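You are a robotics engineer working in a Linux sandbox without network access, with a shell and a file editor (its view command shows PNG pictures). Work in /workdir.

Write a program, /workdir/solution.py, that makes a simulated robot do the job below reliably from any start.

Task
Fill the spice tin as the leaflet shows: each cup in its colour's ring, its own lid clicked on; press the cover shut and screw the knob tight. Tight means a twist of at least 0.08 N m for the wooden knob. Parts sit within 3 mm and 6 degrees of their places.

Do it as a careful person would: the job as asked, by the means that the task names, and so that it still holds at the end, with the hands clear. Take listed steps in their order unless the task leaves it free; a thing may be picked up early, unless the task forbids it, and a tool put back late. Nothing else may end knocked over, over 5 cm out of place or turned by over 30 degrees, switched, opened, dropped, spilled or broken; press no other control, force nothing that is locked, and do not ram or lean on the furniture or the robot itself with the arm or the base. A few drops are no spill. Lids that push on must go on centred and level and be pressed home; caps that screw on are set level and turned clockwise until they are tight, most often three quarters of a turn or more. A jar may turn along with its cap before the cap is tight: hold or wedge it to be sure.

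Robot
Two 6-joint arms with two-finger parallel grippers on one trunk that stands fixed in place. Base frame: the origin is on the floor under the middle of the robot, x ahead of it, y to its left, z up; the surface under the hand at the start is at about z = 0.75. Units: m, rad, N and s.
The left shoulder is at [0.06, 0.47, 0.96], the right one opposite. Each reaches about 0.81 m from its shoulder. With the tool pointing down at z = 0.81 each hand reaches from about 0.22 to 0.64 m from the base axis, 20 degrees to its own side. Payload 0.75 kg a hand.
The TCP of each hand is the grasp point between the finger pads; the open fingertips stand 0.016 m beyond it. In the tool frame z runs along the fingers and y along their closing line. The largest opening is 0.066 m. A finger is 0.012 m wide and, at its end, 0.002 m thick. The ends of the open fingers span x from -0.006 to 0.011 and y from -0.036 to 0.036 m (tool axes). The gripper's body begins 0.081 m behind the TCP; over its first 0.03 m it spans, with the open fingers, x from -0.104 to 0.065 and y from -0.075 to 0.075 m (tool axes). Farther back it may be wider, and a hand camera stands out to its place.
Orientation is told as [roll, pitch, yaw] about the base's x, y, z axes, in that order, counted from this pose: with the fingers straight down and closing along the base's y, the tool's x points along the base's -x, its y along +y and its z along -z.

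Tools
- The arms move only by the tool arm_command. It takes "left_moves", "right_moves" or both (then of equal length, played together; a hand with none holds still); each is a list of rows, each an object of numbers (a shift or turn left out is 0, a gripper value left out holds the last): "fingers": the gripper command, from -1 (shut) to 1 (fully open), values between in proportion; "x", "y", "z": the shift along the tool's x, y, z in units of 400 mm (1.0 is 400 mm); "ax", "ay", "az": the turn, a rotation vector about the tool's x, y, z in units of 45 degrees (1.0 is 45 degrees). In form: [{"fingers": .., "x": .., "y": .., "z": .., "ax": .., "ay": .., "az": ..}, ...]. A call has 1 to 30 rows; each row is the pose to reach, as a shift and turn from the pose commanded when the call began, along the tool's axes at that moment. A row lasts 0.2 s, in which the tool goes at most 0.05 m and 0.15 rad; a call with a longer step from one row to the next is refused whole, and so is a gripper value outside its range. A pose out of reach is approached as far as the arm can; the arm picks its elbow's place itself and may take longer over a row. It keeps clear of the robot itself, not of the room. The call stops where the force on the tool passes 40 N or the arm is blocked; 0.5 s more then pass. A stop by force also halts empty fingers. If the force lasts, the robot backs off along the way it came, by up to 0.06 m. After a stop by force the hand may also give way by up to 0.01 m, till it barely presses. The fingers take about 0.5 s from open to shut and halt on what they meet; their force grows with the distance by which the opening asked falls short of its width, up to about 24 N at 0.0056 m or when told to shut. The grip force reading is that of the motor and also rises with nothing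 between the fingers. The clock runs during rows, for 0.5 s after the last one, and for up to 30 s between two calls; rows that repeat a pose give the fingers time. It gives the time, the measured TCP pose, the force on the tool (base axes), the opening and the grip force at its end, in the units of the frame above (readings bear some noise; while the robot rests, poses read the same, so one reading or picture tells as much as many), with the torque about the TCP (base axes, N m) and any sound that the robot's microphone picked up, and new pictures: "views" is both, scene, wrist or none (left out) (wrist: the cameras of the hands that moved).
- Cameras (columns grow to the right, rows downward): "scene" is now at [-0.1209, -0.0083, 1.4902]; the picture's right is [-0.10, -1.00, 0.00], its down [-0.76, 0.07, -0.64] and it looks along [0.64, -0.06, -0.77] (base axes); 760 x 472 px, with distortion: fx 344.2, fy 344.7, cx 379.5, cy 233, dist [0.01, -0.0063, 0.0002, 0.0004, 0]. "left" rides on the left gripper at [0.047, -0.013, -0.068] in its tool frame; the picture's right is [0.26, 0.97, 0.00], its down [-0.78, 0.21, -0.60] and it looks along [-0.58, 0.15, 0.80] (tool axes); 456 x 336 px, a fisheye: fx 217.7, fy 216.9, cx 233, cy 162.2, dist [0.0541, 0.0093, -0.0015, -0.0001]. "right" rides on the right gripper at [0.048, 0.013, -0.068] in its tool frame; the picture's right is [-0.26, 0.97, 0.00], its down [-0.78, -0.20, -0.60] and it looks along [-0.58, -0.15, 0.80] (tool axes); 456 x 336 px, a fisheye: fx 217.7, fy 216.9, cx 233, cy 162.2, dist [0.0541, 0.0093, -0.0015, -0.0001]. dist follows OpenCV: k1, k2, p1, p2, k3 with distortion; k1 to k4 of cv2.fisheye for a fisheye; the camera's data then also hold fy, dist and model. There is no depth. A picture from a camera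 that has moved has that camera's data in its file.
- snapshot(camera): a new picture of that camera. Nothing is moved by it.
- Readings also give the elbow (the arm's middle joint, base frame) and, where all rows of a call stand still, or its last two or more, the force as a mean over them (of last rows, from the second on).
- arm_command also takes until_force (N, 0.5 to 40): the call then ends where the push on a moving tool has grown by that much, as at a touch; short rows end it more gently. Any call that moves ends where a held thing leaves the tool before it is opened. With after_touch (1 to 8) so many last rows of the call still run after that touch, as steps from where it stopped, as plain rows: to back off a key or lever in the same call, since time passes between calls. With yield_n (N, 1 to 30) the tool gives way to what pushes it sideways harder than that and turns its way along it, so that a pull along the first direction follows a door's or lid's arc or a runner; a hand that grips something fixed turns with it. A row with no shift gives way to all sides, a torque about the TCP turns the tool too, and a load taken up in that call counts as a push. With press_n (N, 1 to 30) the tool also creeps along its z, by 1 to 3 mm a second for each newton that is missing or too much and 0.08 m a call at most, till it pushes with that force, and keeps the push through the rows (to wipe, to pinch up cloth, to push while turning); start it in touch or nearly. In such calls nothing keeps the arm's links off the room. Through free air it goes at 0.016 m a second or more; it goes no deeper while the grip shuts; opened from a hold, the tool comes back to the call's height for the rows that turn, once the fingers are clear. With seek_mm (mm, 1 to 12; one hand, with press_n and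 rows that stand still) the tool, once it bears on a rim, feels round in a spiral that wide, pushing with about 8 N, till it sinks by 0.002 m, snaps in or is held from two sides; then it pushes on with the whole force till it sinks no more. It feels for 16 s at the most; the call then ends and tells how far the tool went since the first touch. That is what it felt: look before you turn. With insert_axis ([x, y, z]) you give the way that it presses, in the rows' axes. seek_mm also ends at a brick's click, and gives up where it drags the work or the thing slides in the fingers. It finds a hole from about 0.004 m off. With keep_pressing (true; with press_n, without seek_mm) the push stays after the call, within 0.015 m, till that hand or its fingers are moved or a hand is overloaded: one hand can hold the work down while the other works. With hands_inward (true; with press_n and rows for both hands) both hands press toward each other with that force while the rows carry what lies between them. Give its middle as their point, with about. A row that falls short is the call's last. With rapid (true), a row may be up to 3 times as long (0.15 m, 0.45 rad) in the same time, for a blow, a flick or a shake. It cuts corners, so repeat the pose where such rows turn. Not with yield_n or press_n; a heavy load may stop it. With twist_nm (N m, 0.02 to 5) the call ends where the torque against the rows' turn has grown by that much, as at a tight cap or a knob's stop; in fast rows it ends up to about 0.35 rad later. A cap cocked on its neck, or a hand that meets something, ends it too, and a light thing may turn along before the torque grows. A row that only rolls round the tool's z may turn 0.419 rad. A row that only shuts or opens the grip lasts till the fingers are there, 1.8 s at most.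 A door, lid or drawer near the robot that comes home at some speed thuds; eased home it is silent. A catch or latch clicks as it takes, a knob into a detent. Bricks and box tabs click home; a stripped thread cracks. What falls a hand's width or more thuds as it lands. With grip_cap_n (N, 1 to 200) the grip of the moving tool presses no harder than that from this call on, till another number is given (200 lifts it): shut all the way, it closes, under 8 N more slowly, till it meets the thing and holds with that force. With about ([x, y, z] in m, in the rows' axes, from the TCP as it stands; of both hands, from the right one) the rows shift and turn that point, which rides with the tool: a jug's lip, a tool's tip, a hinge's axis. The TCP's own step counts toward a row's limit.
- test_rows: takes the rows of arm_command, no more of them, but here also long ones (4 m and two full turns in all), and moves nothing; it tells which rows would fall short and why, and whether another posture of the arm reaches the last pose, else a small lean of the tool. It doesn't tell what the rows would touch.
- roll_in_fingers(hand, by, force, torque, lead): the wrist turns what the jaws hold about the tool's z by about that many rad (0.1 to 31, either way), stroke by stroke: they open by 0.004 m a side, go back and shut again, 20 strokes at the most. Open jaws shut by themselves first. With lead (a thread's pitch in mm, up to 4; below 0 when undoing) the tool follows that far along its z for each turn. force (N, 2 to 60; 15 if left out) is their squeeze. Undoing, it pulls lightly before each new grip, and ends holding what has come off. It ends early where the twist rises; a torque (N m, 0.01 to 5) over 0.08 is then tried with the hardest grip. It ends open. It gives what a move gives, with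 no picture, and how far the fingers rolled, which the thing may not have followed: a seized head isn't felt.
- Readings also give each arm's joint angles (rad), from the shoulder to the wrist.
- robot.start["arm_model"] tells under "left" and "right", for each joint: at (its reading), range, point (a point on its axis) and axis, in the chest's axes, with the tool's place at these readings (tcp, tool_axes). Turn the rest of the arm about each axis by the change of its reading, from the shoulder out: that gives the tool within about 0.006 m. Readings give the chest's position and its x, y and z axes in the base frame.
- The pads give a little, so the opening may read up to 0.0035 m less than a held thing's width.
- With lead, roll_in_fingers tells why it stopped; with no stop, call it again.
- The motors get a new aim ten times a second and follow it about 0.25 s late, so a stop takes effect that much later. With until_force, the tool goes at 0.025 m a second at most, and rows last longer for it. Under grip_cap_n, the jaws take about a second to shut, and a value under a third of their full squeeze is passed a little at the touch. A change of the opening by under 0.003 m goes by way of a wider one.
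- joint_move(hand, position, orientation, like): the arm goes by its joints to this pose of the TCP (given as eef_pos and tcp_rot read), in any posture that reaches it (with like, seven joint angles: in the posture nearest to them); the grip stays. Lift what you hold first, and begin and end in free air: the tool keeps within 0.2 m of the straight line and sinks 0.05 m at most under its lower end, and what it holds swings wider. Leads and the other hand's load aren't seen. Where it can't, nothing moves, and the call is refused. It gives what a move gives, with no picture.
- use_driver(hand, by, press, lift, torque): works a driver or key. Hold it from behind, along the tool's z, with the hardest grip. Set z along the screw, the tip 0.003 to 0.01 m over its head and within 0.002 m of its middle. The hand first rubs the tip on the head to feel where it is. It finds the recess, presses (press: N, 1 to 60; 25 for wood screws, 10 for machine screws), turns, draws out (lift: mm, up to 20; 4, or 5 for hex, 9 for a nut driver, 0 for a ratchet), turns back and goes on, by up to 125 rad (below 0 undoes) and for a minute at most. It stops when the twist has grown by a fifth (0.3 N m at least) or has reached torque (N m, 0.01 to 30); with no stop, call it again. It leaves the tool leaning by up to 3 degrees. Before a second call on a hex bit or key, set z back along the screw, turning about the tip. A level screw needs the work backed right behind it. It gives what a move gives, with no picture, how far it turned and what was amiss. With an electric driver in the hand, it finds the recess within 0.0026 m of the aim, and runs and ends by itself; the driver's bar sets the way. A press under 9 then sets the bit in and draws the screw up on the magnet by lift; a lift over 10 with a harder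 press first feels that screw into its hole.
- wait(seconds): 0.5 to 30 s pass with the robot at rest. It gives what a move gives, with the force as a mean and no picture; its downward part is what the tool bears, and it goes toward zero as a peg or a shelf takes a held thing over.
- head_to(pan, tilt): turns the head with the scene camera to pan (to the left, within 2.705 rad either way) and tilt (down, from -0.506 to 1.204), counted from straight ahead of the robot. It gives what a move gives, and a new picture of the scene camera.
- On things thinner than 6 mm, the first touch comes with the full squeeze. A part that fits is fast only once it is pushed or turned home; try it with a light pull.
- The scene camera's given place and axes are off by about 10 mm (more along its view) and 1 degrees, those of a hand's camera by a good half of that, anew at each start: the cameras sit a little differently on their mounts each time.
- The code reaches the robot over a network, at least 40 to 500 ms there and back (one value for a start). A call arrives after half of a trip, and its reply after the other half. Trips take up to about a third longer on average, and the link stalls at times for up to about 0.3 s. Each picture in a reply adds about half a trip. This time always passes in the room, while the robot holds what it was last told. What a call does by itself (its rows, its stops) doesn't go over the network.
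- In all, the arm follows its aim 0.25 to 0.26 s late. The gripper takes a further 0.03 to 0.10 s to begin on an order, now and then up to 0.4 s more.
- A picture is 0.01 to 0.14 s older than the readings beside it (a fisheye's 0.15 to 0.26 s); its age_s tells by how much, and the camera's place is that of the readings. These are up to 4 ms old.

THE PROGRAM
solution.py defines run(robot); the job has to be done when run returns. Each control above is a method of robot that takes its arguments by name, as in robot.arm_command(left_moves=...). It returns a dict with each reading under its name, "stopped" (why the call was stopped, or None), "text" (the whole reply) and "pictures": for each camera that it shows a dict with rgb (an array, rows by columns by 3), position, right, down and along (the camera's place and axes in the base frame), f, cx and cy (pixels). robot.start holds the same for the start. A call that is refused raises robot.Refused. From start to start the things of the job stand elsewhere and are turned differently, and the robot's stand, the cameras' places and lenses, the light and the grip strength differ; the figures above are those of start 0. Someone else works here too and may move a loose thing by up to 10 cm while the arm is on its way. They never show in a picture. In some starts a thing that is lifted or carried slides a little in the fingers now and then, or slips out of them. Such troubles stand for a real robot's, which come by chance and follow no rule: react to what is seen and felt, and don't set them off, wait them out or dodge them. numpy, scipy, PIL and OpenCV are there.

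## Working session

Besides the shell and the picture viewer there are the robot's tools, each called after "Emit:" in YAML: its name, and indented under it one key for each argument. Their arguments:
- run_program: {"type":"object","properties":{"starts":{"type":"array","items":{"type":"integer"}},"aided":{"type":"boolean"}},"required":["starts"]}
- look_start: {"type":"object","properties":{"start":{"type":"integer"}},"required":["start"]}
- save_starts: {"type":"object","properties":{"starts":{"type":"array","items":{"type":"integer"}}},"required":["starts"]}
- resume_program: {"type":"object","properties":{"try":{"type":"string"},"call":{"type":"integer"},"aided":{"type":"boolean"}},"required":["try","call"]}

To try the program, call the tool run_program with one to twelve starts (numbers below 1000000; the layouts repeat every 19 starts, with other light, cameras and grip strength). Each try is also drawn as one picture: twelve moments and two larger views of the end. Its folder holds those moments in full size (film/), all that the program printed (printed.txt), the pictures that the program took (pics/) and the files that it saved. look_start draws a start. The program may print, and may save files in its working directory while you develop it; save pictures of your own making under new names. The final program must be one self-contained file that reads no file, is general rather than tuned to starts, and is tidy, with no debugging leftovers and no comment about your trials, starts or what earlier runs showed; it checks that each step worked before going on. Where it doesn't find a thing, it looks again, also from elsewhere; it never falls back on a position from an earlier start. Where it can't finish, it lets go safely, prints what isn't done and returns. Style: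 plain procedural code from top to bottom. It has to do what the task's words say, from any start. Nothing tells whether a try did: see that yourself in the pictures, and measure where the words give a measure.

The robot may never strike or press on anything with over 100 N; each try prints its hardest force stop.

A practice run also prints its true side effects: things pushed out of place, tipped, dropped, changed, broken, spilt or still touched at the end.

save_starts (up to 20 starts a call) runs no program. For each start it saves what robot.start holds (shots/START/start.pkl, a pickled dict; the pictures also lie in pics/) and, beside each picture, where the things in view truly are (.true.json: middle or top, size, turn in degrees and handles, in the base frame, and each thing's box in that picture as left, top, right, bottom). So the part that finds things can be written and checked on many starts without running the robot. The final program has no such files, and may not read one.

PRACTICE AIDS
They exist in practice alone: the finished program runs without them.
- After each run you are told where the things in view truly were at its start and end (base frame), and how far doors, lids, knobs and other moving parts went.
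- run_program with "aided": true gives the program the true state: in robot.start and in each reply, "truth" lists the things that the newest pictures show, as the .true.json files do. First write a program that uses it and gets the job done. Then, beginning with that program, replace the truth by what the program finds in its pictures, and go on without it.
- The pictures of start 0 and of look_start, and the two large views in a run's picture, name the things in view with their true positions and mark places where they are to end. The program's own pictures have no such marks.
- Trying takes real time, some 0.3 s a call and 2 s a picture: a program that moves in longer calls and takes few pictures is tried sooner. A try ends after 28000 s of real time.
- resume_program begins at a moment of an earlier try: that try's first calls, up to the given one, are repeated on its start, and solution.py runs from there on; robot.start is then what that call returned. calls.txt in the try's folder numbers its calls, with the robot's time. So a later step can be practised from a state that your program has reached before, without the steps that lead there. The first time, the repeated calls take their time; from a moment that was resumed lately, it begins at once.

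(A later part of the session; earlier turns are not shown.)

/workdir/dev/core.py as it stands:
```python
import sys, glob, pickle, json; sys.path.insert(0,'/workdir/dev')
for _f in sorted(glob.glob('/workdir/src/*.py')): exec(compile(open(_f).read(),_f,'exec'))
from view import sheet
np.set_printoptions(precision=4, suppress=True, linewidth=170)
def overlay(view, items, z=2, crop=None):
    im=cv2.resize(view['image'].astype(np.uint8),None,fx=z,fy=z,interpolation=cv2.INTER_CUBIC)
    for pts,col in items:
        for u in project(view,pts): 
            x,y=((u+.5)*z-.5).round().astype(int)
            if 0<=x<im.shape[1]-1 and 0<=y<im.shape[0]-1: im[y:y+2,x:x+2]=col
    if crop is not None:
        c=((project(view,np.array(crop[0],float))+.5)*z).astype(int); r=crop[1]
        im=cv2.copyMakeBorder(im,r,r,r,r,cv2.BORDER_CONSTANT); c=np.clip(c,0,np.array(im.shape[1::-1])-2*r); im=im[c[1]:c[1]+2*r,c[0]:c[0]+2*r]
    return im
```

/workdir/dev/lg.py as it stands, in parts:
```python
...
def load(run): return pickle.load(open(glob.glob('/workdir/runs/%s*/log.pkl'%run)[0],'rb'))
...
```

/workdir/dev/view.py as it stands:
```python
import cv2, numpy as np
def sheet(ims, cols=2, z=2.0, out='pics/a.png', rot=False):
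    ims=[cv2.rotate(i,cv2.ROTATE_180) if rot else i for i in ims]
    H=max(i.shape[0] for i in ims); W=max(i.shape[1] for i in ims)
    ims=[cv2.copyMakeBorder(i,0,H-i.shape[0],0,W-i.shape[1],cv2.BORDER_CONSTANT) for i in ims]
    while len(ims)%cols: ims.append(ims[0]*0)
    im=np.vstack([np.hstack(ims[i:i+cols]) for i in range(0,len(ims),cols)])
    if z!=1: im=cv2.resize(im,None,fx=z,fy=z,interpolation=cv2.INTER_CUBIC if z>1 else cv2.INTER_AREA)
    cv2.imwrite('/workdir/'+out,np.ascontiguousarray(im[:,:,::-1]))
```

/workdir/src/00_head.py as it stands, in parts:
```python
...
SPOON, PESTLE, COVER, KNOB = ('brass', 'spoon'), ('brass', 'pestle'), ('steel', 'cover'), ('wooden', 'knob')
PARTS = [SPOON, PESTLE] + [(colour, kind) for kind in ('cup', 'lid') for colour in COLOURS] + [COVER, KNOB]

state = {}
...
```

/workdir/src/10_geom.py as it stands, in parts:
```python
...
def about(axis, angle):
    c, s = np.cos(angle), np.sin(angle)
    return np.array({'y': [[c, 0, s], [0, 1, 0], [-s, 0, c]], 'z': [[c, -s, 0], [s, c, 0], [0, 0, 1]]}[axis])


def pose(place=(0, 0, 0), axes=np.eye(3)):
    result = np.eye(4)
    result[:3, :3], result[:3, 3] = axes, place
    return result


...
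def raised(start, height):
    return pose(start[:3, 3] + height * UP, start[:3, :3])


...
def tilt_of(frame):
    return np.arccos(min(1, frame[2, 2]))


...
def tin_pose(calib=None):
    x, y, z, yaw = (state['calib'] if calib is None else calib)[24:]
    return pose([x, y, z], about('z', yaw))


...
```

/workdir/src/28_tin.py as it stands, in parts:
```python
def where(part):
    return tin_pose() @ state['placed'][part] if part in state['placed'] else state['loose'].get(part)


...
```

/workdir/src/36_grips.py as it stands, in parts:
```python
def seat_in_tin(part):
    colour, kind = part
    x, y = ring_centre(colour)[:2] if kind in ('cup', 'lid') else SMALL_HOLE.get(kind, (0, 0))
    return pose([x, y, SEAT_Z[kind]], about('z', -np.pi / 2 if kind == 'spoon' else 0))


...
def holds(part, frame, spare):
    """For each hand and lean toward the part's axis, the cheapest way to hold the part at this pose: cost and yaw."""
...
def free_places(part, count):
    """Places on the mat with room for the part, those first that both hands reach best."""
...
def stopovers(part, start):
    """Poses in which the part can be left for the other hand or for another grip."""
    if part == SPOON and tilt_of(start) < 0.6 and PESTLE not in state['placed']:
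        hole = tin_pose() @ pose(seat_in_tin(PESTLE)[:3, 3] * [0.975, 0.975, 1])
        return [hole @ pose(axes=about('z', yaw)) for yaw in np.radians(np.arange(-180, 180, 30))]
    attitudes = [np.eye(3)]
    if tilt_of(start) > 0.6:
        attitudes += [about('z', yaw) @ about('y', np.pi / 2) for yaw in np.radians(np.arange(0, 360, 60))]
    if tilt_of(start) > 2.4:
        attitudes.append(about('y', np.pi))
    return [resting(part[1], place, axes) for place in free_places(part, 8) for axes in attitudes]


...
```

```bash
cd /workdir && for r in 017 018 019; do echo "## $r"; grep -v "in hand\|  tin " runs/${r}_start1/say.txt | cut -c1-190 | head -60; done
```

```text
## 017
[130 150]   held seat [0.3 0.1 0.3] tilt [-5.9  2. ]
[130 150] tool [402.9  17.9 803.3] F [-6.1, 6.7, 3.2] T [0.09, 0.13, 0.08] gap 45.3 grip 33.0
[134 154]   locate ('yellow', 'cup') True 0.74 82 moved [-1.1 -1.2 -1.6] tilt [12.2 18. ] vs truth [-1.6 -6.5 -2. ] 0
[134 154] seat [-1.  -1.2 -1.6] tilt [12.1 18. ]
[134 154] ('yellow', 'lid') 0.7839783661162116 right 0.3 2.748893571891069 0.5235987755982988
[135 161]  travel left [0.32 0.47 1.  ] room 28.7 err [-0.9 -0.8 -1.1  0.2  2.  -1.1]
[137 169]  travel right [ 0.231 -0.39   0.827] room 25.1 err [-0.2  1.7 -0.8 -0.6 -0.8  0.6]
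[138 169]   locate ('yellow', 'lid') True 0.93 93 moved [-3.1 -1.2 -1.6] tilt [11.7 -5.4] vs truth [-3.  -1.2 -1.6] 0
[143 175]   held seat [-174.7 -410.5   41.6] tilt [ 7.1 -5.1]
[143 175] tool [ 230.1 -392.1  854.9] F [-0.2, 0.5, -5.1] T [0.08, -0.11, -0.02] gap 52.4 grip 33.1
[145 184]  travel right [0.405 0.018 0.855] room 12.0 err [ 2.2 -1.8  2.7 -2.  -4.7 -0.6]
[146 184]   held seat [ 2.6 -3.2 45.3] tilt [-4.6  1.7]
[148 186]   held seat [-0.3  0.9 14.8] tilt [-8.8  3.7]
[150 187]   held seat [-0.5 -0.  14.9] tilt [-7.3  2.4]
[150 187] tool [404.5  18.9 827.7] F [2.1, 4.9, -2.4] T [0.07, -0.07, -0.03] gap 52.4 grip 33.4
[151 188] 1 tool [404.5  19.3 826.2] F [4.1, 8.7, -1.7] T [-0.1, 0.04, 0.0] gap 52.4 grip 32.7
[152 188]   held seat [-0.4  1.1 12.9] tilt [-10.3  -2.1]
[153 190] 2 tool [405.5  20.1 825.2] F [3.2, 6.0, 0.7] T [-0.08, 0.08, -0.03] gap 52.4 grip 32.7
[154 190]   held seat [ 0.7  2.  11.9] tilt [-15.4  -7.7]
[155 191] 3 tool [406.5  20.9 825.2] F [0.8, 3.3, 1.7] T [-0.1, 0.15, -0.01] gap 52.4 grip 33.2
[156 191]   held seat [ 1.8  2.9 11.9] tilt [-21.8 -15. ]
[157 192] 4 tool [406.9  21.4 822.3] F [-0.6, -1.1, 2.9] T [-0.06, 0.07, 0.05] gap 52.4 grip 33.1
[158 192]   held seat [2.4 3.  9.5] tilt [-23.1 -17.8]
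[159 193] 5 tool [407.9  22.4 821.8] F [-0.1, -1.6, 6.0] T [-0.2, 0.18, 0.06] gap 52.4 grip 32.5
[160 193]   held seat [3.2 4.4 8.4] tilt [-28.8 -21.3]
[161 194] 6 tool [409.4  23.6 820.9] F [-1.3, -2.5, 9.0] T [-0.32, 0.08, -0.03] gap 52.4 grip 33.1
[162 194]   held seat [4.3 4.9 8.2] tilt [ 3.6 -5.7]
[163 196] 7 tool [411.2  24.4 820.6] F [-2.2, -4.6, 10.3] T [-0.4, 0.06, -0.01] gap 52.4 grip 32.5
[164 196]   held seat [5.5 5.6 8. ] tilt [39.1 15.6]
[165 197] 8 tool [412.8  24.9 817.4] F [-3.7, -6.3, 11.8] T [-0.29, 0.04, 0.08] gap 52.4 grip 32.9
[167 198] 9 tool [413.5  25.8 816.5] F [-3.5, -6.9, 16.4] T [-0.34, 0.05, 0.08] gap 52.4 grip 33.1
[168 198]   held seat [2.8 5.7 3.2] tilt [34.5  7.9]
[169 200] 10 tool [414.1  27.1 814.8] F [-6.2, -10.0, 19.3] T [-0.24, 0.22, 0.06] gap 52.4 grip 33.0
[170 200]   held seat [3.7 7.5 0.8] tilt [33.3  4.3]
## 018
[147 184]   held seat [ 2.6 -3.1 45.4] tilt [-4.6  1.8]
[149 186]   held seat [ 0.1  0.9 24.7] tilt [-12.3   2. ]
[149 186] 0.024 tool [405.   19.2 838.2] F [0.9, -0.1, 2.1] T [-0.06, 0.04, 0.08] gap 52.4 grip 32.9
[151 188]   held seat [ 0.3 -0.1 15.5] tilt [-13.7   0.2]
[151 188] 0.014 tool [405.   18.8 828.6] F [-0.4, 1.0, 2.7] T [-0.1, 0.11, 0.06] gap 52.4 grip 33.2
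[153 189]   held seat [-1.8  1.2  8.1] tilt [-15.5  -2.6]
[153 189] 0.006 tool [403.   19.9 821.4] F [1.1, 0.0, 3.8] T [-0.16, 0.07, -0.01] gap 52.4 grip 33.3
[155 191]   held seat [-0.5  2.8  7.5] tilt [-7.  -7.9]
[155 191] 0.002 tool [404.7  21.  821.2] F [-4.8, -6.2, 7.2] T [-0.27, -0.05, -0.18] gap 52.4 grip 33.1
[156 192] 3 tool [405.2  21.3 821.2] F [-4.3, -4.8, 7.7] T [-0.02, -0.13, -0.13] gap 52.4 grip 33.1
[157 192]   held seat [0.  3.1 7.5] tilt [ -7.9 -10.5]
[158 193] 6 tool [405.4  20.4 819.9] F [-3.5, -5.0, 11.4] T [-0.14, -0.24, -0.04] gap 52.4 grip 33.0
[159 193]   held seat [0.1 1.8 6.7] tilt [-46.6 -12.5]
[160 194] 9 tool [405.   19.4 816.4] F [1.6, 1.7, 14.0] T [-0.05, 0.04, 0.06] gap 52.4 grip 32.5
[161 194]   held seat [0.2 0.9 3.9] tilt [-125.9  -33.2]
[162 194]    ! arm_command None heard: snap
[162 196] 12 tool [405.6  19.  813.6] F [4.3, 8.1, 15.5] T [0.05, 0.06, -0.04] gap 52.4 grip 33.1
[163 196]   held seat [-4.9 -1.6  3.3] tilt [-84.3 -22.5]
[164 197] 15 tool [405.7  18.8 813.1] F [3.0, 4.8, 20.3] T [-0.2, 0.02, 0.0] gap 51.9 grip 32.3
[165 197]   held seat [-5.  -2.1  3.5] tilt [-85.5 -25.3]
[166 198] 18 tool [405.6  18.7 811.4] F [2.4, 3.3, 21.9] T [-0.2, -0.07, 0.09] gap 52.1 grip 32.2
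[167 198]   held seat [-9.8 -3.7 -2.7] tilt [-90.4 -33.7]
[168 199] 21 tool [404.2  18.  804.3] F [2.3, 6.7, 20.8] T [-0.14, -0.05, 0.0] gap 51.5 grip 29.8
[170 200] 25 tool [403.5  17.3 801.6] F [1.8, 2.8, 29.6] T [-0.18, 0.01, -0.06] gap 49.5 grip 32.7
## 019
[146 184] [[-0.115, 1.114], [-0.115, 1.114], [-0.115, 1.114], [-0.115, 1.114], [-0.115, 1.114]]
[147 184]   held seat [ 2.6 -3.1 42.4] tilt [-4.6  1.8]
[149 186]   held seat [-0.5  0.8 18.5] tilt [-12.3   2. ]
[151 187]   held seat [-0.5  1.3  9.9] tilt [-13.8   0.4]
[151 187] DOWN (0, 0) seat [-0.5  1.3  9.9] tilt [-13.8   0.4]
[153 189]   held seat [-0.5  0.7  4.4] tilt [-43.8 -25.4]
[153 189]   => seat [-0.5  0.7  4.4] tilt [-43.8 -25.4] tool [404.8  19.8 820. ] F [0.4, 3.8, 4.8] T [-0.04, 0.01, -0.06] gap 52.4 grip 32.9
[155 190]   held seat [-0.4  0.4  3.9] tilt [-42.8 -22.6]
[155 190]   => push seat [-0.4  0.4  3.9] tilt [-42.8 -22.6] tool [404.8  19.4 819.7] F [2.0, 3.3, 6.7] T [-0.07, -0.01, 0.02] gap 52.4 grip 33.2
[157 192]   held seat [-1.5 -1.2 25.3] tilt [-62.2 -29.4]
[159 193]   held seat [ 1.5  1.  19. ] tilt [-3.1 -0.8]
[161 194]   held seat [ 1.6 -1.8 10. ] tilt [-8.3 -0.5]
[161 194] DOWN (0.0015, 0) seat [ 1.6 -1.8 10. ] tilt [-8.3 -0.5]
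[163 196]   held seat [ 0.6 -0.3  5.4] tilt [-8.8 -4.2]
[163 196]   => seat [ 0.6 -0.3  5.4] tilt [-8.8 -4.2] tool [407.3  19.6 821.7] F [-2.1, -4.9, 5.1] T [-0.12, 0.19, 0.08] gap 52.4 grip 33.0
[165 197]   held seat [0.8 1.  4.7] tilt [-10.2  -7.5]
[165 197]   => push seat [0.8 1.  4.7] tilt [-10.2  -7.5] tool [407.4  20.2 821. ] F [2.4, 3.7, 6.2] T [-0.08, 0.1, 0.11] gap 52.4 grip 32.6
[167 199]   held seat [ 0.   1.  23.4] tilt [-5.6 -6.5]
[169 200]   held seat [-0.   1.3 21. ] tilt [-8.7 -9.5]
[171 201]   held seat [-0.3  1.1 10.5] tilt [ -7.9 -11.5]
[171 201] DOWN (0, 0.0015) seat [-0.3  1.1 10.5] tilt [ -7.9 -11.5]
[172 201]    ! arm_command None heard: snap
[173 203]   held seat [ 0.   0.3 -0.3] tilt [-14.3 -12.6]
[173 203]   => seat [ 0.   0.3 -0.3] tilt [-14.3 -12.6] tool [407.   19.8 815.8] F [3.9, 6.0, 4.4] T [-0.25, 0.07, 0.01] gap 52.4 grip 33.0
[175 204]   held seat [-0.   0.3 -0.4] tilt [-16.1 -13.6]
[175 204]   => push seat [-0.   0.3 -0.4] tilt [-16.1 -13.6] tool [407.   19.8 815.9] F [1.2, 1.7, 4.7] T [-0.03, -0.18, 0.03] gap 52.4 grip 32.9
[177 206]   held seat [-0.   0.5 27.9] tilt [-13.7 -11.5]
[179 208]   held seat [-2.   0.7 22.5] tilt [-1.8 -6.6]
[181 209]   held seat [-0.4 -0.  12. ] tilt [-3.  -9.5]
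[181 209] DOWN (-0.0015, 0) seat [-0.4 -0.  12. ] tilt [-3.  -9.5]
[183 211]   held seat [-1.2 -0.7  0.7] tilt [ -5.7 -14.4]
[183 211]   => seat [-1.2 -0.7  0.7] tilt [ -5.7 -14.4] tool [405.7  18.4 817.4] F [1.6, 2.1, 3.2] T [-0.08, 0.04, 0.09] gap 52.4 grip 32.7
[185 212]   held seat [-0.6 -0.6  0.1] tilt [ -8.8 -13.6]
[185 212]   => push seat [-0.6 -0.6  0.1] tilt [ -8.8 -13.6] tool [405.5  17.9 816.6] F [-2.1, -5.3, 4.8] T [0.12, -0.11, 0.08] gap 52.4 grip 32.9
[187 214]   held seat [-1.8 -0.7 25.2] tilt [ 0.7 -4.8]
[189 215]   held seat [-0.1  0.2 21.5] tilt [-7.5 -8.9]
[191 216]   held seat [-0.7 -0.8  9.4] tilt [ -9.5 -12. ]
[191 216] DOWN (0, -0.0015) seat [-0.7 -0.8  9.4] tilt [ -9.5 -12. ]
[193 218]   held seat [-0.5 -0.7  1.3] tilt [-4.3 -6.1]
[193 218]   => seat [-0.5 -0.7  1.3] tilt [-4.3 -6.1] tool [404.4  16.2 818.5] F [-6.2, -8.5, 1.1] T [0.11, -0.04, -0.04] gap 52.4 grip 33.1
[195 219]   held seat [-2.1 -2.4 -0.4] tilt [-2.2 -5.2]
[195 219]   => push seat [-2.1 -2.4 -0.4] tilt [-2.2 -5.2] tool [404.4  16.3 817. ] F [-1.6, -2.7, 4.9] T [-0.11, -0.12, -0.05] gap 52.4 grip 32.7
[197 221]   held seat [-3.7 -3.6 21.8] tilt [9.6 2.6]
[199 222]   held seat [-1.  -0.2 19.7] tilt [6.  0.8]
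[201 224]   held seat [ 1.5  1.1 15.3] tilt [-2.2 -5.2]
[201 224] DOWN (0, 0) seat [ 1.5  1.1 15.3] tilt [-2.2 -5.2]
[203 226]   held seat [ 3.3  3.3 15. ] tilt [-23.3 -26. ]
[203 226]   => seat [ 3.3  3.3 15. ] tilt [-23.3 -26. ] tool [409.3  21.7 832.4] F [-6.1, -9.7, 15.7] T [-0.03, -0.06, -0.12] gap 52.4 grip 33.1
[205 227]   held seat [ 3.3  3.5 14.9] tilt [-22.4 -27.8]
[205 227]   => push seat [ 3.3  3.5 14.9] tilt [-22.4 -27.8] tool [409.4  21.9 832.3] F [-2.6, -4.4, 18.6] T [-0.18, 0.02, 0.02] gap 52.4 grip 33.0
[207 228]   held seat [ 1.   2.6 16.3] tilt [ -9.7 -19.6]
[209 230]   held seat [-2.5 -3.5 11.3] tilt [ 7.6 13.6]
[211 231]   held seat [-1.2 -1.8  5.9] tilt [ 5.8 12.7]
[211 231] DOWN (0, 0) seat [-1.2 -1.8  5.9] tilt [ 5.8 12.7]
[213 232]   held seat [0.  1.8 2. ] tilt [-1.2 -0.4]
[213 232]   => seat [0.  1.8 2. ] tilt [-1.2 -0.4] tool [406.5  20.6 819.4] F [-2.6, -7.0, 2.0] T [-0.14, 0.13, 0.04] gap 52.4 grip 32.8
[215 233]   held seat [-0.8  1.2 -0.2] tilt [2.  4.4]
[215 233]   => push seat [-0.8  1.2 -0.2] tilt [2.  4.4] tool [405.7  20.1 817.2] F [-6.6, -9.8, 3.3] T [0.12, -0.15, 0.01] gap 52.4 grip 33.0
[217 235]   held seat [-1.5  1.  24. ] tilt [7.1 7.8]
[219 236]   held seat [ 0.9  1.3 20.3] tilt [1.9 6. ]
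```

```bash
cd /workdir && for r in 020 021; do echo "## $r"; cat runs/${r}_start1/say.txt | cut -c1-200 | head -70; done; cat dev/e11.py
```

```text
## 020
[32 67] PLAN ('brass', 'pestle') 0.8536653231989288 left 0 -0.9162978572970231 -1.0471975511965976
[33 71]  travel left [0.472 0.158 0.871] room 32.6 err [-0.8 -2.7  2.5 -1.9  0.5  0.5]
[34 71]   locate ('brass', 'pestle') True 0.81 34 moved [ 2.1 -4.3 -0.7] tilt [-9.  -8.3] vs truth [ 1.8 -4.5 -0.7] 0
[42 80]   in hand True NEW 0.90/0.24 44 slid [ -2.2  -0.6   0.3  21.8 -56.5   3. ] gap 13.0
[42 80]   tin left True 0.94 262 [ 0.3 -0.3 -0.7  0.6 -0.6 -0.3]
[42 80]   held seat [163.   93.8  70.6] tilt [-14.7  47.9]
[42 80] TAKE True tool [472.1 153.8 896.6] F [0.6, -0.5, -4.8] T [0.0, -0.09, 0.06] gap 13.0 grip 33.0
[43 83]  travel left [0.309 0.058 0.9  ] room 12.0 err [ 2.5 -0.8  1.2  2.8 -4.8  6.1]
[44 83]   in hand True KEPT 0.75/0.84 40 slid [-0.2  0.   1.2 -4.9 -8.4 -1. ] gap 13.0
[44 83]   tin left True 0.94 124 [-0.4  0.1  0.  -0.   0.5  0.2]
[44 83]   held seat [ 3.  -0.8 75.1] tilt [-5.3 -2.8]
[46 85]   in hand True KEPT 0.43/0.68 13 slid [  0.3   1.4   2.7 -15.1  57.5  -1.3] gap 13.0
[46 85]   tin left True 0.96 98 [-0.3 -0.  -0.   0.3  0.5  0.1]
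[46 85]   held seat [ 0.9  0.5 19.5] tilt [-5.7 -1.9]
[48 86]   in hand True KEPT 0.43/0.68 10 slid [  0.4   0.4   0.8 -11.6  33.8   0.5] gap 13.0
[48 86]   tin left True 0.95 91 [-0.2 -0.2  0.   0.1  0.7  0.5]
[48 86]   held seat [-1.3  1.4 19.7] tilt [-5.1 -9. ]
[50 88]   in hand True KEPT 0.54/0.52 13 slid [  0.3   0.5   1.2 -14.9  38.4   0.3] gap 13.0
[50 88]   tin left True 0.93 91 [-0.3 -0.1 -0.1  0.3  0.5  0.2]
[50 88]   held seat [-1.2  0.7 19. ] tilt [ -1.2 -11.9]
[52 89]   in hand True KEPT 0.63/0.69 22 slid [  0.9   0.2  -0.4 -13.   39.2  -0.9] gap 13.0
[52 89]   tin left True 0.94 94 [-0.3  0.2 -0.   0.1  0.6  0.4]
[52 89]   held seat [-0.7 -0.2 22.5] tilt [ -0.2 -13.6]
[52 89] AT seat [-0.7 -0.2 22.5] tilt [ -0.2 -13.6] tool [307.8  56.9 849.2] F [-5.7, 6.7, -0.5] T [-0.05, -0.08, 0.05] gap 13.0 grip 33.1 truth [-1.2  2.7 22.4] 2 -99.0
[54 91]   in hand True KEPT 0.61/0.74 14 slid [  0.1   0.3   1.6 -11.1  40.2  -0.4] gap 13.0
[54 91]   tin left True 0.95 88 [-0.4 -0.2  0.2  0.3  0.3  0.2]
[54 91]   held seat [ 0.7 -0.9  8.7] tilt [ -2.8 -13.7]
[54 91]   => seat [ 0.7 -0.9  8.7] tilt [ -2.8 -13.7] tool [308.9  55.8 835.8] F [-0.3, -0.7, 1.4] T [0.03, 0.06, 0.02] gap 13.0 grip 32.9 truth [-0.2  1.7  8.3] 2 -99.0
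[56 92]   in hand True KEPT 0.50/0.45 7 slid [-0.7 -0.7  0.4 -6.7 13.7 -0.8] gap 13.0
[56 92]   tin left True 0.94 73 [-0.3  0.   0.   0.2  0.4  0.5]
[56 92]   held seat [ 0.4 -0.9 -0.4] tilt [-4.3 -7.8]
[56 92]   => seat [ 0.4 -0.9 -0.4] tilt [-4.3 -7.8] tool [308.6  56.3 826.6] F [0.9, -0.9, 1.5] T [0.08, -0.02, -0.11] gap 13.0 grip 33.0 truth [-0.2  1.7 -0.8] 1 -99.0
[58 94]   in hand True KEPT 0.36/0.40 5 slid [ -0.9  -1.2   0.9 -13.1  17.9  -1.8] gap 13.0
[58 94]   tin left True 0.96 75 [0.1 0.  0.  0.3 0.4 0.2]
[58 94]   held seat [ 0.5 -1.  -1.3] tilt [-5.4 -5.9]
[58 94]   => push seat [ 0.5 -1.  -1.3] tilt [-5.4 -5.9] tool [309.   56.3 825.7] F [2.6, -3.7, 7.0] T [0.13, 0.1, -0.08] gap 13.0 grip 33.0 truth [-0.2  2.7 -1.8] 2 -99.0
[61 96]   locate ('brass', 'pestle') True 0.71 29 moved [ 0.9 -0.2  0.2] tilt [1.8 4.6] vs truth [ 1.2 -2.9  1.5] 0
[61 96] LOC seat [ 0.9 -0.3 -0.3] tilt [1.8 4.6] truth [-0.2  2.7 -1.8] 0 -99.0
[61 96] PLAN ('brass', 'spoon') 1.4391288400172217 left 0.6 0.0 0.0
[62 102]  travel left [0.47  0.345 0.863] room 29.9 err [ 0.6  0.2  0.9  8.5  0.5 -0.9]
[63 102]   locate ('brass', 'spoon') True 0.81 26 moved [ 1.8 -0.3  0.1] tilt [8.6 0.4] vs truth [ 2.1 -0.3  0.1] 0
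[68 108]   in hand True NEW 0.89/0.16 24 slid [-4.7 -0.4  0.6 -3.8 21.1  7.7] gap 3.1
[68 108]   tin left False 0.00 0 [0. 0. 0. 0. 0. 0.]
[68 108]   held seat [-422.3  163.9   75. ] tilt [22.2  9.5]
[68 108] TAKE True tool [473.3 344.5 892.3] F [0.2, -0.5, -4.3] T [-0.04, -0.11, -0.02] gap 3.1 grip 33.3
[69 113]  travel left [ 0.307 -0.076  0.891] room 12.0 err [ 5.1  0.1  2.7  1.2 -9.1  6.8]
[70 113]   in hand True KEPT 0.96/0.93 27 slid [-0.3  0.4  3.  -1.4 25.6  3. ] gap 3.1
[70 113]   tin left True 0.97 73 [-0.9 -0.2 -0.5 -0.   2.2 -1. ]
[70 113]   held seat [-0.3  6.5 77.1] tilt [  1.3 -11.3]
[72 116]   in hand True KEPT 0.71/0.56 20 slid [ 0.3 -0.4  0.9  2.3 -5.9 -4.7] gap 3.1
[72 116]   tin left True 0.83 118 [-0.2 -0.4 -0.7  0.1  1.4 -0.2]
[72 116]   held seat [ 3.9  2.8 28.1] tilt [ -8.1 -18.8]
[74 117]   in hand True KEPT 0.83/0.59 24 slid [ 0.3  0.2  1.6 -0.9 -8.8  7.1] gap 3.1
[74 117]   tin left True 0.82 121 [-0.2 -0.2 -0.7  0.4  1.5  0.7]
[74 117]   held seat [ 2.6 -2.1 23. ] tilt [-2.4 -2.9]
[76 118]   in hand True KEPT 0.68/0.56 19 slid [ 0.4  0.   1.5 -4.9 11.6 10.2] gap 3.1
[76 118]   tin left True 0.83 127 [ 0.  -0.3 -0.6  0.2  0.7  0.4]
[76 118]   held seat [ 0.4 -1.6 20.5] tilt [-0.  -2.9]
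[78 119]   in hand True KEPT 0.75/0.59 21 slid [ 0.5 -0.1  1.2 -2.7  4.   5.5] gap 3.1
[78 119]   tin left True 0.83 128 [ 0.1 -0.3 -0.5  0.3  0.9  0.6]
[78 119]   held seat [-0.9 -0.6 20.6] tilt [2.1 2.4]
[78 119] AT seat [-0.9 -0.6 20.6] tilt [2.1 2.4] tool [306.7 -75.3 837.3] F [1.0, -2.5, -3.6] T [0.05, 0.01, 0.03] gap 3.1 grip 32.5 truth [-0.8  2.9 17.8] 1 -92.0
[80 121]   in hand True NEW 0.78/0.48 21 slid [-2.5  0.2 -0.3 -1.2  7.9  2.5] gap 3.1
[80 121]   tin left True 0.81 125 [ 0.  -0.4 -0.3  0.2  1.1  0.5]
[80 121]   held seat [ 2.9 -0.2 12.1] tilt [ 6.6 -1.9]
[80 121]   => seat [ 2.9 -0.2 12.1] tilt [ 6.6 -1.9] tool [306.8 -77.2 827.2] F [-4.6, 6.7, 2.3] T [0.11, 0.0, 0.01] gap 3.1 grip 32.9 truth [0.2 0.9 7.8] 1 -93.0
[82 123]   in hand True NEW 0.90/0.48 19 slid [-7.8  0.6 -3.4 -0.3 18.2  0.7] gap 3.1
[82 123]   tin left True 0.80 128 [-0.1 -0.5 -0.2  0.   0.9 -0. ]
[82 123]   held seat [6.5 1.5 9.9] tilt [16.9 -7.8]
[82 123]   => seat [6.5 1.5 9.9] tilt [16.9 -7.8] tool [307.3 -76.3 817.5] F [-2.7, 2.4, 5.3] T [-0.13, -0.09, -0.02] gap 3.1 grip 33.1 truth [ 1.2  1.9 -2.2] 1 -93.0
## 021
[87 132]  travel left [0.32 0.47 1.  ] room 22.7 err [-2.  -0.2 -1.8 -2.3  3.1 -1.1]
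[87 132] PLAN ('steel', 'cover') 0.0017957371290404866 right 0 0.39269908169872414 1.0471975511965976
[88 135]  travel right [ 0.426 -0.341  0.838] room 32.0 err [-1.8  0.1 -0.2 -3.9  1.1  2.8]
[89 135]   locate ('steel', 'cover') True 0.78 130 moved [ 1.7 -3.3  0.6] tilt [-6.6 -3.4]
[95 142]   in hand True NEW 0.83/0.34 88 slid [-0.2 -0.6 -0.4  7.   2.5  0.1] gap 26.8
[95 142]   tin right False 0.00 0 [0. 0. 0. 0. 0. 0.]
[95 142]   held seat [  75.8 -334.    17.7] tilt [2.2 5.4]
[95 142] TAKE True tool [ 426.  -346.1  863.4] F [0.1, 1.2, -7.0] T [0.08, -0.1, 0.06] gap 26.8 grip 33.4
[96 146]  travel right [ 0.351 -0.011  0.867] room 12.0 err [ 1.2  0.8  1.2 -6.8 -8.7 -1.1]
[97 146]   in hand True KEPT 0.74/0.72 78 slid [ 0.1 -0.  -0.  -2.2  0.5  0. ] gap 26.8
[97 146]   tin right False 0.00 0 [0. 0. 0. 0. 0. 0.]
[97 146]   held seat [ 1.5  0.6 22.2] tilt [-8.8  6.7]
[99 147]   in hand True KEPT 0.75/0.68 80 slid [-2.5 -0.4 -0.2 -3.9 18.3  0.2] gap 26.8
[99 147]   tin right False 0.00 0 [0. 0. 0. 0. 0. 0.]
[99 147]   held seat [ 0.7  2.8 20.8] tilt [-12.6  -2.7]
[101 148]   in hand True KEPT 0.74/0.73 78 slid [ 0.1 -0.3  0.  -3.9  0.3 -0. ] gap 26.8
[101 148]   tin right False 0.00 0 [0. 0. 0. 0. 0. 0.]
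[101 148]   held seat [-1.3 -0.4 15.7] tilt [-8.7  3.1]
[103 150]   in hand True KEPT 0.75/0.75 80 slid [ 0.1 -0.3 -0.  -4.2  0.3 -0. ] gap 26.8
[103 150]   tin right False 0.00 0 [0. 0. 0. 0. 0. 0.]
[103 150]   held seat [-0.8  0.2 19.8] tilt [-8.7  3.1]
[105 151]   in hand True KEPT 0.73/0.67 77 slid [-1.6 -0.2 -0.2 -2.6 12.9  0.1] gap 26.8
[105 151]   tin right False 0.00 0 [0. 0. 0. 0. 0. 0.]
[105 151]   held seat [ 0.2  1.  20.6] tilt [-13.2   0. ]
[105 151] AT seat [ 0.2  1.  20.6] tilt [-13.2   0. ] tool [350.9  -9.6 866.3] F [-0.3, 0.3, -1.9] T [-0.1, 0.02, -0.02] gap 26.8 grip 32.8
[108 153]   in hand True KEPT 0.71/0.67 75 slid [-2.   0.1 -0.2 -0.  15.2  0. ] gap 26.8
[108 153]   tin right False 0.00 0 [0. 0. 0. 0. 0. 0.]
[108 153]   held seat [-0.2 -0.1 15.5] tilt [-13.2   0. ]
[108 153]   => 0.012 seat [-0.2 -0.1 15.5] tilt [-13.2   0. ] tool [350.5 -10.8 861.2] F [0.5, 2.4, 0.1] T [-0.07, 0.09, -0.07] gap 26.8 grip 32.7
[110 154]   in hand True KEPT 0.71/0.70 75 slid [ 0.1 -0.3 -0.  -4.3 -0.1 -0. ] gap 26.8
[110 154]   tin right False 0.00 0 [0. 0. 0. 0. 0. 0.]
[110 154]   held seat [0.4 0.8 6.5] tilt [-12.1   1.7]
[110 154]   => 0.006 seat [0.4 0.8 6.5] tilt [-12.1   1.7] tool [351.1  -9.8 852.2] F [-1.9, -1.6, 0.9] T [-0.09, 0.09, -0.1] gap 26.8 grip 34.1
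[112 156]   in hand True KEPT 0.71/0.71 74 slid [-2.4 -0.4 -0.2 -4.6 18.6  0.2] gap 26.8
[112 156]   tin right False 0.00 0 [0. 0. 0. 0. 0. 0.]
[112 156]   held seat [0.3 0.5 1.2] tilt [-13.1  -3.6]
[112 156]   => 0.0 seat [0.3 0.5 1.2] tilt [-13.1  -3.6] tool [351.  -10.3 847. ] F [-0.2, 0.3, 0.1] T [-0.14, 0.02, -0.07] gap 26.8 grip 33.1
[114 157]   in hand True KEPT 0.79/0.58 84 slid [-2.5 -0.1 -0.2 -8.7 29.4  0.6] gap 26.8
[114 157]   tin right False 0.00 0 [0. 0. 0. 0. 0. 0.]
[114 157]   held seat [ 0.5  0.4 -0.3] tilt [-14.2  -5.3]
[114 157]   => push 3 seat [ 0.5  0.4 -0.3] tilt [-14.2  -5.3] tool [351.1 -10.4 845.5] F [3.9, 5.9, 6.6] T [-0.16, 0.23, -0.06] gap 26.8 grip 33.3
[116 158]   in hand True KEPT 0.60/0.52 66 slid [ 2.5  2.4 -0.1  8.4  2.4  0. ] gap 26.8
[116 158]   tin right False 0.00 0 [0. 0. 0. 0. 0. 0.]
[116 158]   held seat [ 0.5  0.5 -0.4] tilt [-16.9  -9.5]
[116 158]   => push 8 seat [ 0.5  0.5 -0.4] tilt [-16.9  -9.5] tool [351.1 -10.5 845.4] F [1.1, 3.0, 9.9] T [0.12, 0.07, -0.08] gap 26.8 grip 32.8
[118 159]   in hand True KEPT 0.70/0.51 74 slid [  0.3  -0.3  -0.1 -12.1  17.4   0.5] gap 26.8
[118 159]   tin right False 0.00 0 [0. 0. 0. 0. 0. 0.]
[118 159]   held seat [ 0.6  0.2 -0.6] tilt [-18.  -11.1]
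[118 159]   => push 15 seat [ 0.6  0.2 -0.6] tilt [-18.  -11.1] tool [351.1 -10.8 845.2] F [1.1, 3.9, 16.4] T [0.06, 0.07, -0.02] gap 26.8 grip 32.7
[120 161]    ! arm_command None heard: snap
[122 163]   locate ('steel', 'cover') True 0.76 117 moved [0.1 1.1 0.3] tilt [-2.4 11. ]
[122 163] LOC seat [0.1 1.1 0.3] tilt [-2.4 11. ]
def run(robot):
    try:
        resume(robot, '012_start1', 32); from_layout(1)
        for part in (('brass', 'pestle'), ('brass', 'spoon')):
            goal = tin_pose() @ seat_in_tin(part)
            cost, hand, lean, y0, y1 = plan_carry(part, where(part), goal); say('PLAN', part, cost, hand, lean, y0, y1)
            say('TAKE', take(hand, part, y0, lean), *rd(hand))
            seen = bring(hand, part, goal, y1, lean, 0.016 + 0.006)
            say('AT', *rel(part, seen), *rd(hand), *tr(part))
            steer(hand, seen, raised(goal, 0.008), 0.004); seen = see_held(hand, part); say('  =>', *rel(part, seen), *rd(hand), *tr(part))
            steer(hand, seen, raised(goal, -0.002), 0.004); seen = see_held(hand, part); say('  =>', *rel(part, seen), *rd(hand), *tr(part))
            glide(hand, tool_pose(hand), push=3); seen = see_held(hand, part); say('  => push', *rel(part, seen), *rd(hand), *tr(part))
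            work_fingers(hand, GRIP[part[1]][1] + 0.012)
            glide(hand, raised(tool_pose(hand), 0.05)); state['placed'][part] = seat_in_tin(part)
            say('LOC', *rel(part, locate(look(hand), part, goal, 0.004)), *tr(part))
    finally:
        dump()
```

```bash
cd /workdir && cp -r src dev/src_v2 && python - <<'EOF'
import re
p='src/36_grips.py'; s=open(p).read()
old=s[s.index("    if part == SPOON and tilt_of(start)"):s.index("    attitudes = [np.eye(3)]")]
new='''    if part == SPOON:
        return [pose(place[:3, 3], about('z', yaw)) for yaw in np.radians(np.arange(-180, 180, 30))
                for thing, place in state['loose'].items() if thing[1] == 'sleeve']
'''
s=s.replace(old,new); open(p,'w').write(s)
p='src/00_head.py'; s=open(p).read()
s=s.replace("PARTS = [SPOON, PESTLE]","PARTS = [PESTLE, SPOON]"); open(p,'w').write(s)
EOF
sed -i 's/if len(s)>1 or leg is None or leg\[.cost.\]>3/if p[0]=="brass" or len(s)>1 or leg is None or leg["cost"]>3/' dev/pg.py; (python dev/pg.py 2 10 6 > /tmp/a.txt & python dev/pg.py 15 18 12 > /tmp/b.txt; wait); cat /tmp/a.txt /tmp/b.txt
```

```text
2 [ 0.45 -0.16] 17s brap:R1.4/0.6 bras:L5.2/0.8>R2.2/0.9 yelc:L2.0/0.1>R0.3/0.1 bluc:L2.8/0.1>R1.2/0.1 blal:L3.8/0.3>R0.4/0.0 brol:L3.1/0.0>R0.5/0.0 blul:L4.5/0.0>R2.6/0.0
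10 [ 0.45 -0.16] 17s brap:R1.4/0.6 bras:L5.2/0.8>R2.2/0.9 bluc:L2.7/0.0>R1.2/0.1 blal:L2.2/0.0>R0.4/0.0 blul:L6.3/0.3>R2.6/0.0 wook:R3.6/-0.3
6 [ 0.45 -0.11] 19s brap:R2.0/0.9 bras:L2.1/1.0 broc:L1.9/0.0>R0.4/0.0 grec:L2.6/0.0>R1.0/0.3 bluc:L2.7/0.0>R1.2/0.1 blal:L3.1/0.1>R0.4/0.0 blul:L4.5/0.0>R2.6/0.0 wook:NONE
15 [ 0.5  -0.11] 21s brap:L3.5/0.6>R0.9/0.3 bras:NONE blac:L2.5/0.0>R1.0/0.5 yelc:L3.0/0.4>R0.8/0.4 broc:L3.1/0.1>R1.4/0.3 grec:L2.7/0.0>R1.2/0.3 bluc:L2.8/0.0>R1.3/0.2 blal:L3.2/0.1>R0.5/0.0 brol:L3.3/0.0>R1.4/0.1 blul:L4.5/0.0>R2.6/0.0 wook:R3.0/0.6
18 [ 0.4  -0.16] 16s brap:R1.0/0.5 bras:L4.3/0.7>R1.7/0.7 bluc:L2.7/0.0>R1.2/0.1 blal:L2.6/0.0>R0.4/0.0 blul:L4.5/0.0>R2.6/0.0
12 [ 0.35 -0.11] 11s brap:R1.1/0.5 bras:L1.5/0.7 bluc:L2.9/0.0>R1.4/0.4 blul:L3.4/0.1
```

```bash
cd /workdir && cat > dev/pg3.py <<'EOF'
exec(open('/workdir/dev/core.py').read())
LAY=pickle.load(open('dev/lay.pkl','rb'))
st=pickle.load(open('runs/010_start22/views.pkl','rb'))[0]; state['mount']=st['mount']; state['mat']=np.eye(4)
def show(name,H): print(name,' '.join('%s%.1f:%.1f'%(k[0][0],k[1],v[0]) for k,v in sorted(H.items()) if v[0]<6))
for i in map(int,sys.argv[1:]):
    tin,loose=LAY[i]; state['calib']=np.r_[np.zeros(24),tin[:3,3],0]; state['loose']=dict(loose); state['placed']={}
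    for p in (SPOON,PESTLE): state['loose'][p[1],'sleeve']=loose[p]
    del state['loose'][PESTLE]
    show('take',holds(SPOON,where(SPOON),0.014)); show('seat',holds(SPOON,tin_pose()@seat_in_tin(SPOON),0.006))
    def best(frames):
        B={}
        for f in frames:
            for k,v in holds(SPOON,f,0.010).items():
                if v[0]<B.get(k,(np.inf,))[0]: B[k]=v
        return B
    yaws=[pose(axes=about('z',y)) for y in np.radians(np.arange(-90,90,15))]
    show('sleeve',best([pose(loose[PESTLE][:3,3])@y for y in yaws]))
    for h in (0,0.006): show('hole+%.3f'%h,best([raised(tin_pose()@seat_in_tin(PESTLE),h)@y for y in yaws]))
    for pl in free_places(SPOON,4): show('mat %s'%pl.round(2),best([pose(pl)@y for y in yaws]))
EOF
python dev/pg3.py 15 2
```

```text
take l-0.8:2.1 l-0.7:1.9 l-0.6:1.7 l-0.5:1.6 l-0.4:1.4 l-0.3:1.2 l0.3:0.6 l0.4:0.6 l0.5:0.6 l0.6:0.6 l0.7:0.6 l0.8:0.6 l0.9:0.8 l1.0:1.7
seat r-0.7:3.3 r-0.6:2.1 r-0.5:1.9 r-0.4:1.9 r-0.3:2.4 r-0.2:3.1 r-0.1:4.4 r0.0:5.2 r0.1:3.8 r0.2:2.2 r0.3:1.3 r0.4:1.3 r0.5:1.1 r0.6:0.9 r0.7:1.0
sleeve l-0.8:2.2 l-0.7:2.0 l-0.6:2.0 l0.6:0.6 l0.7:0.6 l0.8:0.8 l0.9:0.8 l1.0:0.8
hole+0.000 r-0.8:2.2 r-0.7:2.0 r-0.6:1.8 r-0.5:1.6 r-0.4:1.4 r-0.3:1.2 r-0.2:1.7 r-0.1:1.7 r0.1:1.1 r0.2:0.8 r0.3:0.6 r0.4:0.6 r0.5:0.6 r0.6:0.7 r0.7:0.7 r0.8:0.8 r0.9:0.9 r1.0:0.9
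hole+0.006 l0.3:3.0 l0.4:3.9 r-0.8:2.2 r-0.7:2.0 r-0.6:1.8 r-0.5:1.6 r-0.4:1.4 r-0.3:1.2 r-0.2:1.5 r-0.1:1.5 r0.1:0.8 r0.2:0.6 r0.3:0.6 r0.4:0.6 r0.5:0.6 r0.6:0.7 r0.7:0.7 r0.8:0.8 r0.9:0.9 r1.0:0.9
mat [ 0.35 -0.09  0.76] l-0.8:2.1 l-0.7:1.9 l-0.6:1.6 l-0.5:1.4 l-0.4:1.2 l-0.3:1.2 l0.3:0.4 l0.4:0.3 l0.5:0.4 l0.6:0.5 l0.7:0.6 l0.8:0.6 l0.9:0.7 l1.0:0.8 r-0.8:2.1 r-0.7:1.8 r-0.6:1.6 r-0.5:1.3 r-0.4:1.1 r-0.3:0.8 r-0.2:0.5 r-0.1:0.3 r0.0:0.0 r0.1:0.1 r0.2:0.2 r0.3:0.2 r0.4:0.3 r0.5:0.4 r0.6:0.5 r0.7:0.6 r0.8:0.6 r0.9:0.7 r1.0:0.8
mat [0.45 0.04 0.76] l-0.8:2.1 l-0.7:1.8 l-0.6:1.6 l-0.5:1.4 l-0.4:1.1 l-0.3:0.9 l-0.2:0.6 l-0.1:0.5 l0.0:0.3 l0.1:0.2 l0.2:0.2 l0.3:0.2 l0.4:0.3 l0.5:0.4 l0.6:0.5 l0.7:0.6 l0.8:0.6 l0.9:0.8 l1.0:5.5 r-0.8:2.1 r-0.7:1.9 r-0.6:1.6 r-0.5:1.4 r-0.4:1.4 r-0.3:1.3 r0.3:0.5 r0.4:0.4 r0.5:0.4 r0.6:0.5 r0.7:0.6 r0.8:0.6 r0.9:0.8 r1.0:1.2
mat [0.35 0.14 0.76] l-0.8:2.1 l-0.7:1.8 l-0.6:1.6 l-0.5:1.3 l-0.4:1.1 l-0.3:0.8 l-0.2:0.5 l-0.1:0.3 l0.0:0.0 l0.1:0.1 l0.2:0.2 l0.3:0.2 l0.4:0.3 l0.5:0.4 l0.6:0.5 l0.7:0.6 l0.8:0.7 l0.9:0.8 l1.0:0.9 r-0.8:2.1 r-0.7:1.9 r-0.6:1.8 r-0.5:1.8 r0.5:0.6 r0.6:0.5 r0.7:0.6 r0.8:0.6 r0.9:0.7 r1.0:0.8
mat [ 0.35 -0.15  0.76] l-0.8:2.1 l-0.7:2.0 l-0.6:1.9 l-0.5:1.9 l0.5:0.7 l0.6:0.5 l0.7:0.6 l0.8:0.7 l0.9:0.7 l1.0:0.8 r-0.8:2.1 r-0.7:1.8 r-0.6:1.6 r-0.5:1.3 r-0.4:1.1 r-0.3:0.8 r-0.2:0.5 r-0.1:0.3 r0.0:0.0 r0.1:0.1 r0.2:0.2 r0.3:0.3 r0.4:0.3 r0.5:0.4 r0.6:0.5 r0.7:0.6 r0.8:0.7 r0.9:0.8 r1.0:0.9
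take l-0.8:2.1 l-0.7:1.9 l-0.6:1.6 l-0.5:1.4 l-0.4:1.2 l-0.3:0.9 l-0.2:0.7 l-0.1:0.5 l0.0:0.4 l0.1:0.3 l0.2:0.3 l0.3:0.3 l0.4:0.4 l0.5:0.4 l0.6:0.5 l0.7:0.6 l0.8:0.6 l0.9:0.7 l1.0:0.8
seat r-0.8:6.0 r-0.7:3.1 r-0.6:2.0 r-0.5:1.9 r-0.4:1.9 r-0.3:2.4 r-0.2:3.1 r-0.1:4.4 r0.0:5.2 r0.1:3.8 r0.2:2.2 r0.3:1.3 r0.4:1.3 r0.5:1.1 r0.6:0.9 r0.7:0.9 r0.8:1.0 r0.9:1.1 r1.0:1.1
sleeve l-0.8:2.1 l-0.7:2.0 l-0.6:2.0 l-0.5:2.0 l0.5:0.8 l0.6:0.6 l0.7:0.7 l0.8:0.7 l0.9:0.8 l1.0:1.0 r-0.8:2.3 r-0.7:2.1 r-0.6:2.1 r0.6:0.8 r0.7:0.8 r0.8:0.8 r0.9:0.9 r1.0:1.1
hole+0.000 r-0.8:2.2 r-0.7:2.0 r-0.6:1.8 r-0.5:1.5 r-0.4:1.3 r-0.3:1.0 r-0.2:1.4 r-0.1:1.4 r0.0:0.9 r0.1:0.7 r0.2:0.5 r0.3:0.4 r0.4:0.5 r0.5:0.6 r0.6:0.6 r0.7:0.7 r0.8:0.8 r0.9:0.9 r1.0:0.9
hole+0.006 l0.4:4.1 r-0.8:2.2 r-0.7:2.0 r-0.6:1.8 r-0.5:1.5 r-0.4:1.3 r-0.3:1.0 r-0.2:1.3 r-0.1:1.1 r0.0:0.6 r0.1:0.5 r0.2:0.4 r0.3:0.4 r0.4:0.5 r0.5:0.6 r0.6:0.6 r0.7:0.7 r0.8:0.8 r0.9:0.9 r1.0:0.9
mat [ 0.3  -0.05  0.76] l-0.8:2.1 l-0.7:1.8 l-0.6:1.6 l-0.5:1.4 l-0.4:1.1 l-0.3:0.9 l-0.2:0.6 l-0.1:0.4 l0.0:0.3 l0.1:0.1 l0.2:0.2 l0.3:0.2 l0.4:0.3 l0.5:0.4 l0.6:0.5 l0.7:0.6 l0.8:0.6 l0.9:0.7 l1.0:0.8 r-0.8:2.1 r-0.7:1.8 r-0.6:1.6 r-0.5:1.4 r-0.4:1.1 r-0.3:0.8 r-0.2:0.5 r-0.1:0.3 r0.0:0.0 r0.1:0.1 r0.2:0.2 r0.3:0.2 r0.4:0.3 r0.5:0.4 r0.6:0.5 r0.7:0.6 r0.8:0.6 r0.9:0.7 r1.0:0.8
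mat [0.4  0.   0.76] l-0.8:2.1 l-0.7:1.8 l-0.6:1.6 l-0.5:1.4 l-0.4:1.1 l-0.3:0.9 l-0.2:0.6 l-0.1:0.5 l0.0:0.3 l0.1:0.2 l0.2:0.2 l0.3:0.2 l0.4:0.3 l0.5:0.4 l0.6:0.5 l0.7:0.6 l0.8:0.6 l0.9:0.7 l1.0:0.8 r-0.8:2.1 r-0.7:1.8 r-0.6:1.6 r-0.5:1.4 r-0.4:1.1 r-0.3:0.9 r-0.2:0.6 r-0.1:0.5 r0.0:0.3 r0.1:0.2 r0.2:0.2 r0.3:0.2 r0.4:0.3 r0.5:0.4 r0.6:0.5 r0.7:0.6 r0.8:0.6 r0.9:0.8 r1.0:1.2
mat [0.3  0.11 0.76] l-0.8:2.0 l-0.7:1.8 l-0.6:1.6 l-0.5:1.3 l-0.4:1.1 l-0.3:0.8 l-0.2:0.5 l-0.1:0.3 l0.0:0.0 l0.1:0.1 l0.2:0.2 l0.3:0.3 l0.4:0.3 l0.5:0.4 l0.6:0.5 l0.7:0.6 l0.8:0.7 l0.9:0.8 l1.0:0.9 r-0.8:2.1 r-0.7:1.8 r-0.6:1.6 r-0.5:1.4 r-0.4:1.2 r-0.3:1.2 r0.3:0.4 r0.4:0.3 r0.5:0.4 r0.6:0.5 r0.7:0.6 r0.8:0.6 r0.9:0.7 r1.0:0.8
mat [ 0.3  -0.11  0.76] l-0.8:2.3 l-0.7:1.8 l-0.6:1.6 l-0.5:1.4 l-0.4:1.2 l-0.3:1.2 l0.3:0.4 l0.4:0.3 l0.5:0.4 l0.6:0.5 l0.7:0.6 l0.8:0.6 l0.9:0.7 l1.0:0.8 r-0.8:2.0 r-0.7:1.8 r-0.6:1.6 r-0.5:1.3 r-0.4:1.1 r-0.3:0.8 r-0.2:0.5 r-0.1:0.3 r0.0:0.0 r0.1:0.1 r0.2:0.2 r0.3:0.3 r0.4:0.3 r0.5:0.4 r0.6:0.5 r0.7:0.6 r0.8:0.7 r0.9:0.8 r1.0:0.9
```

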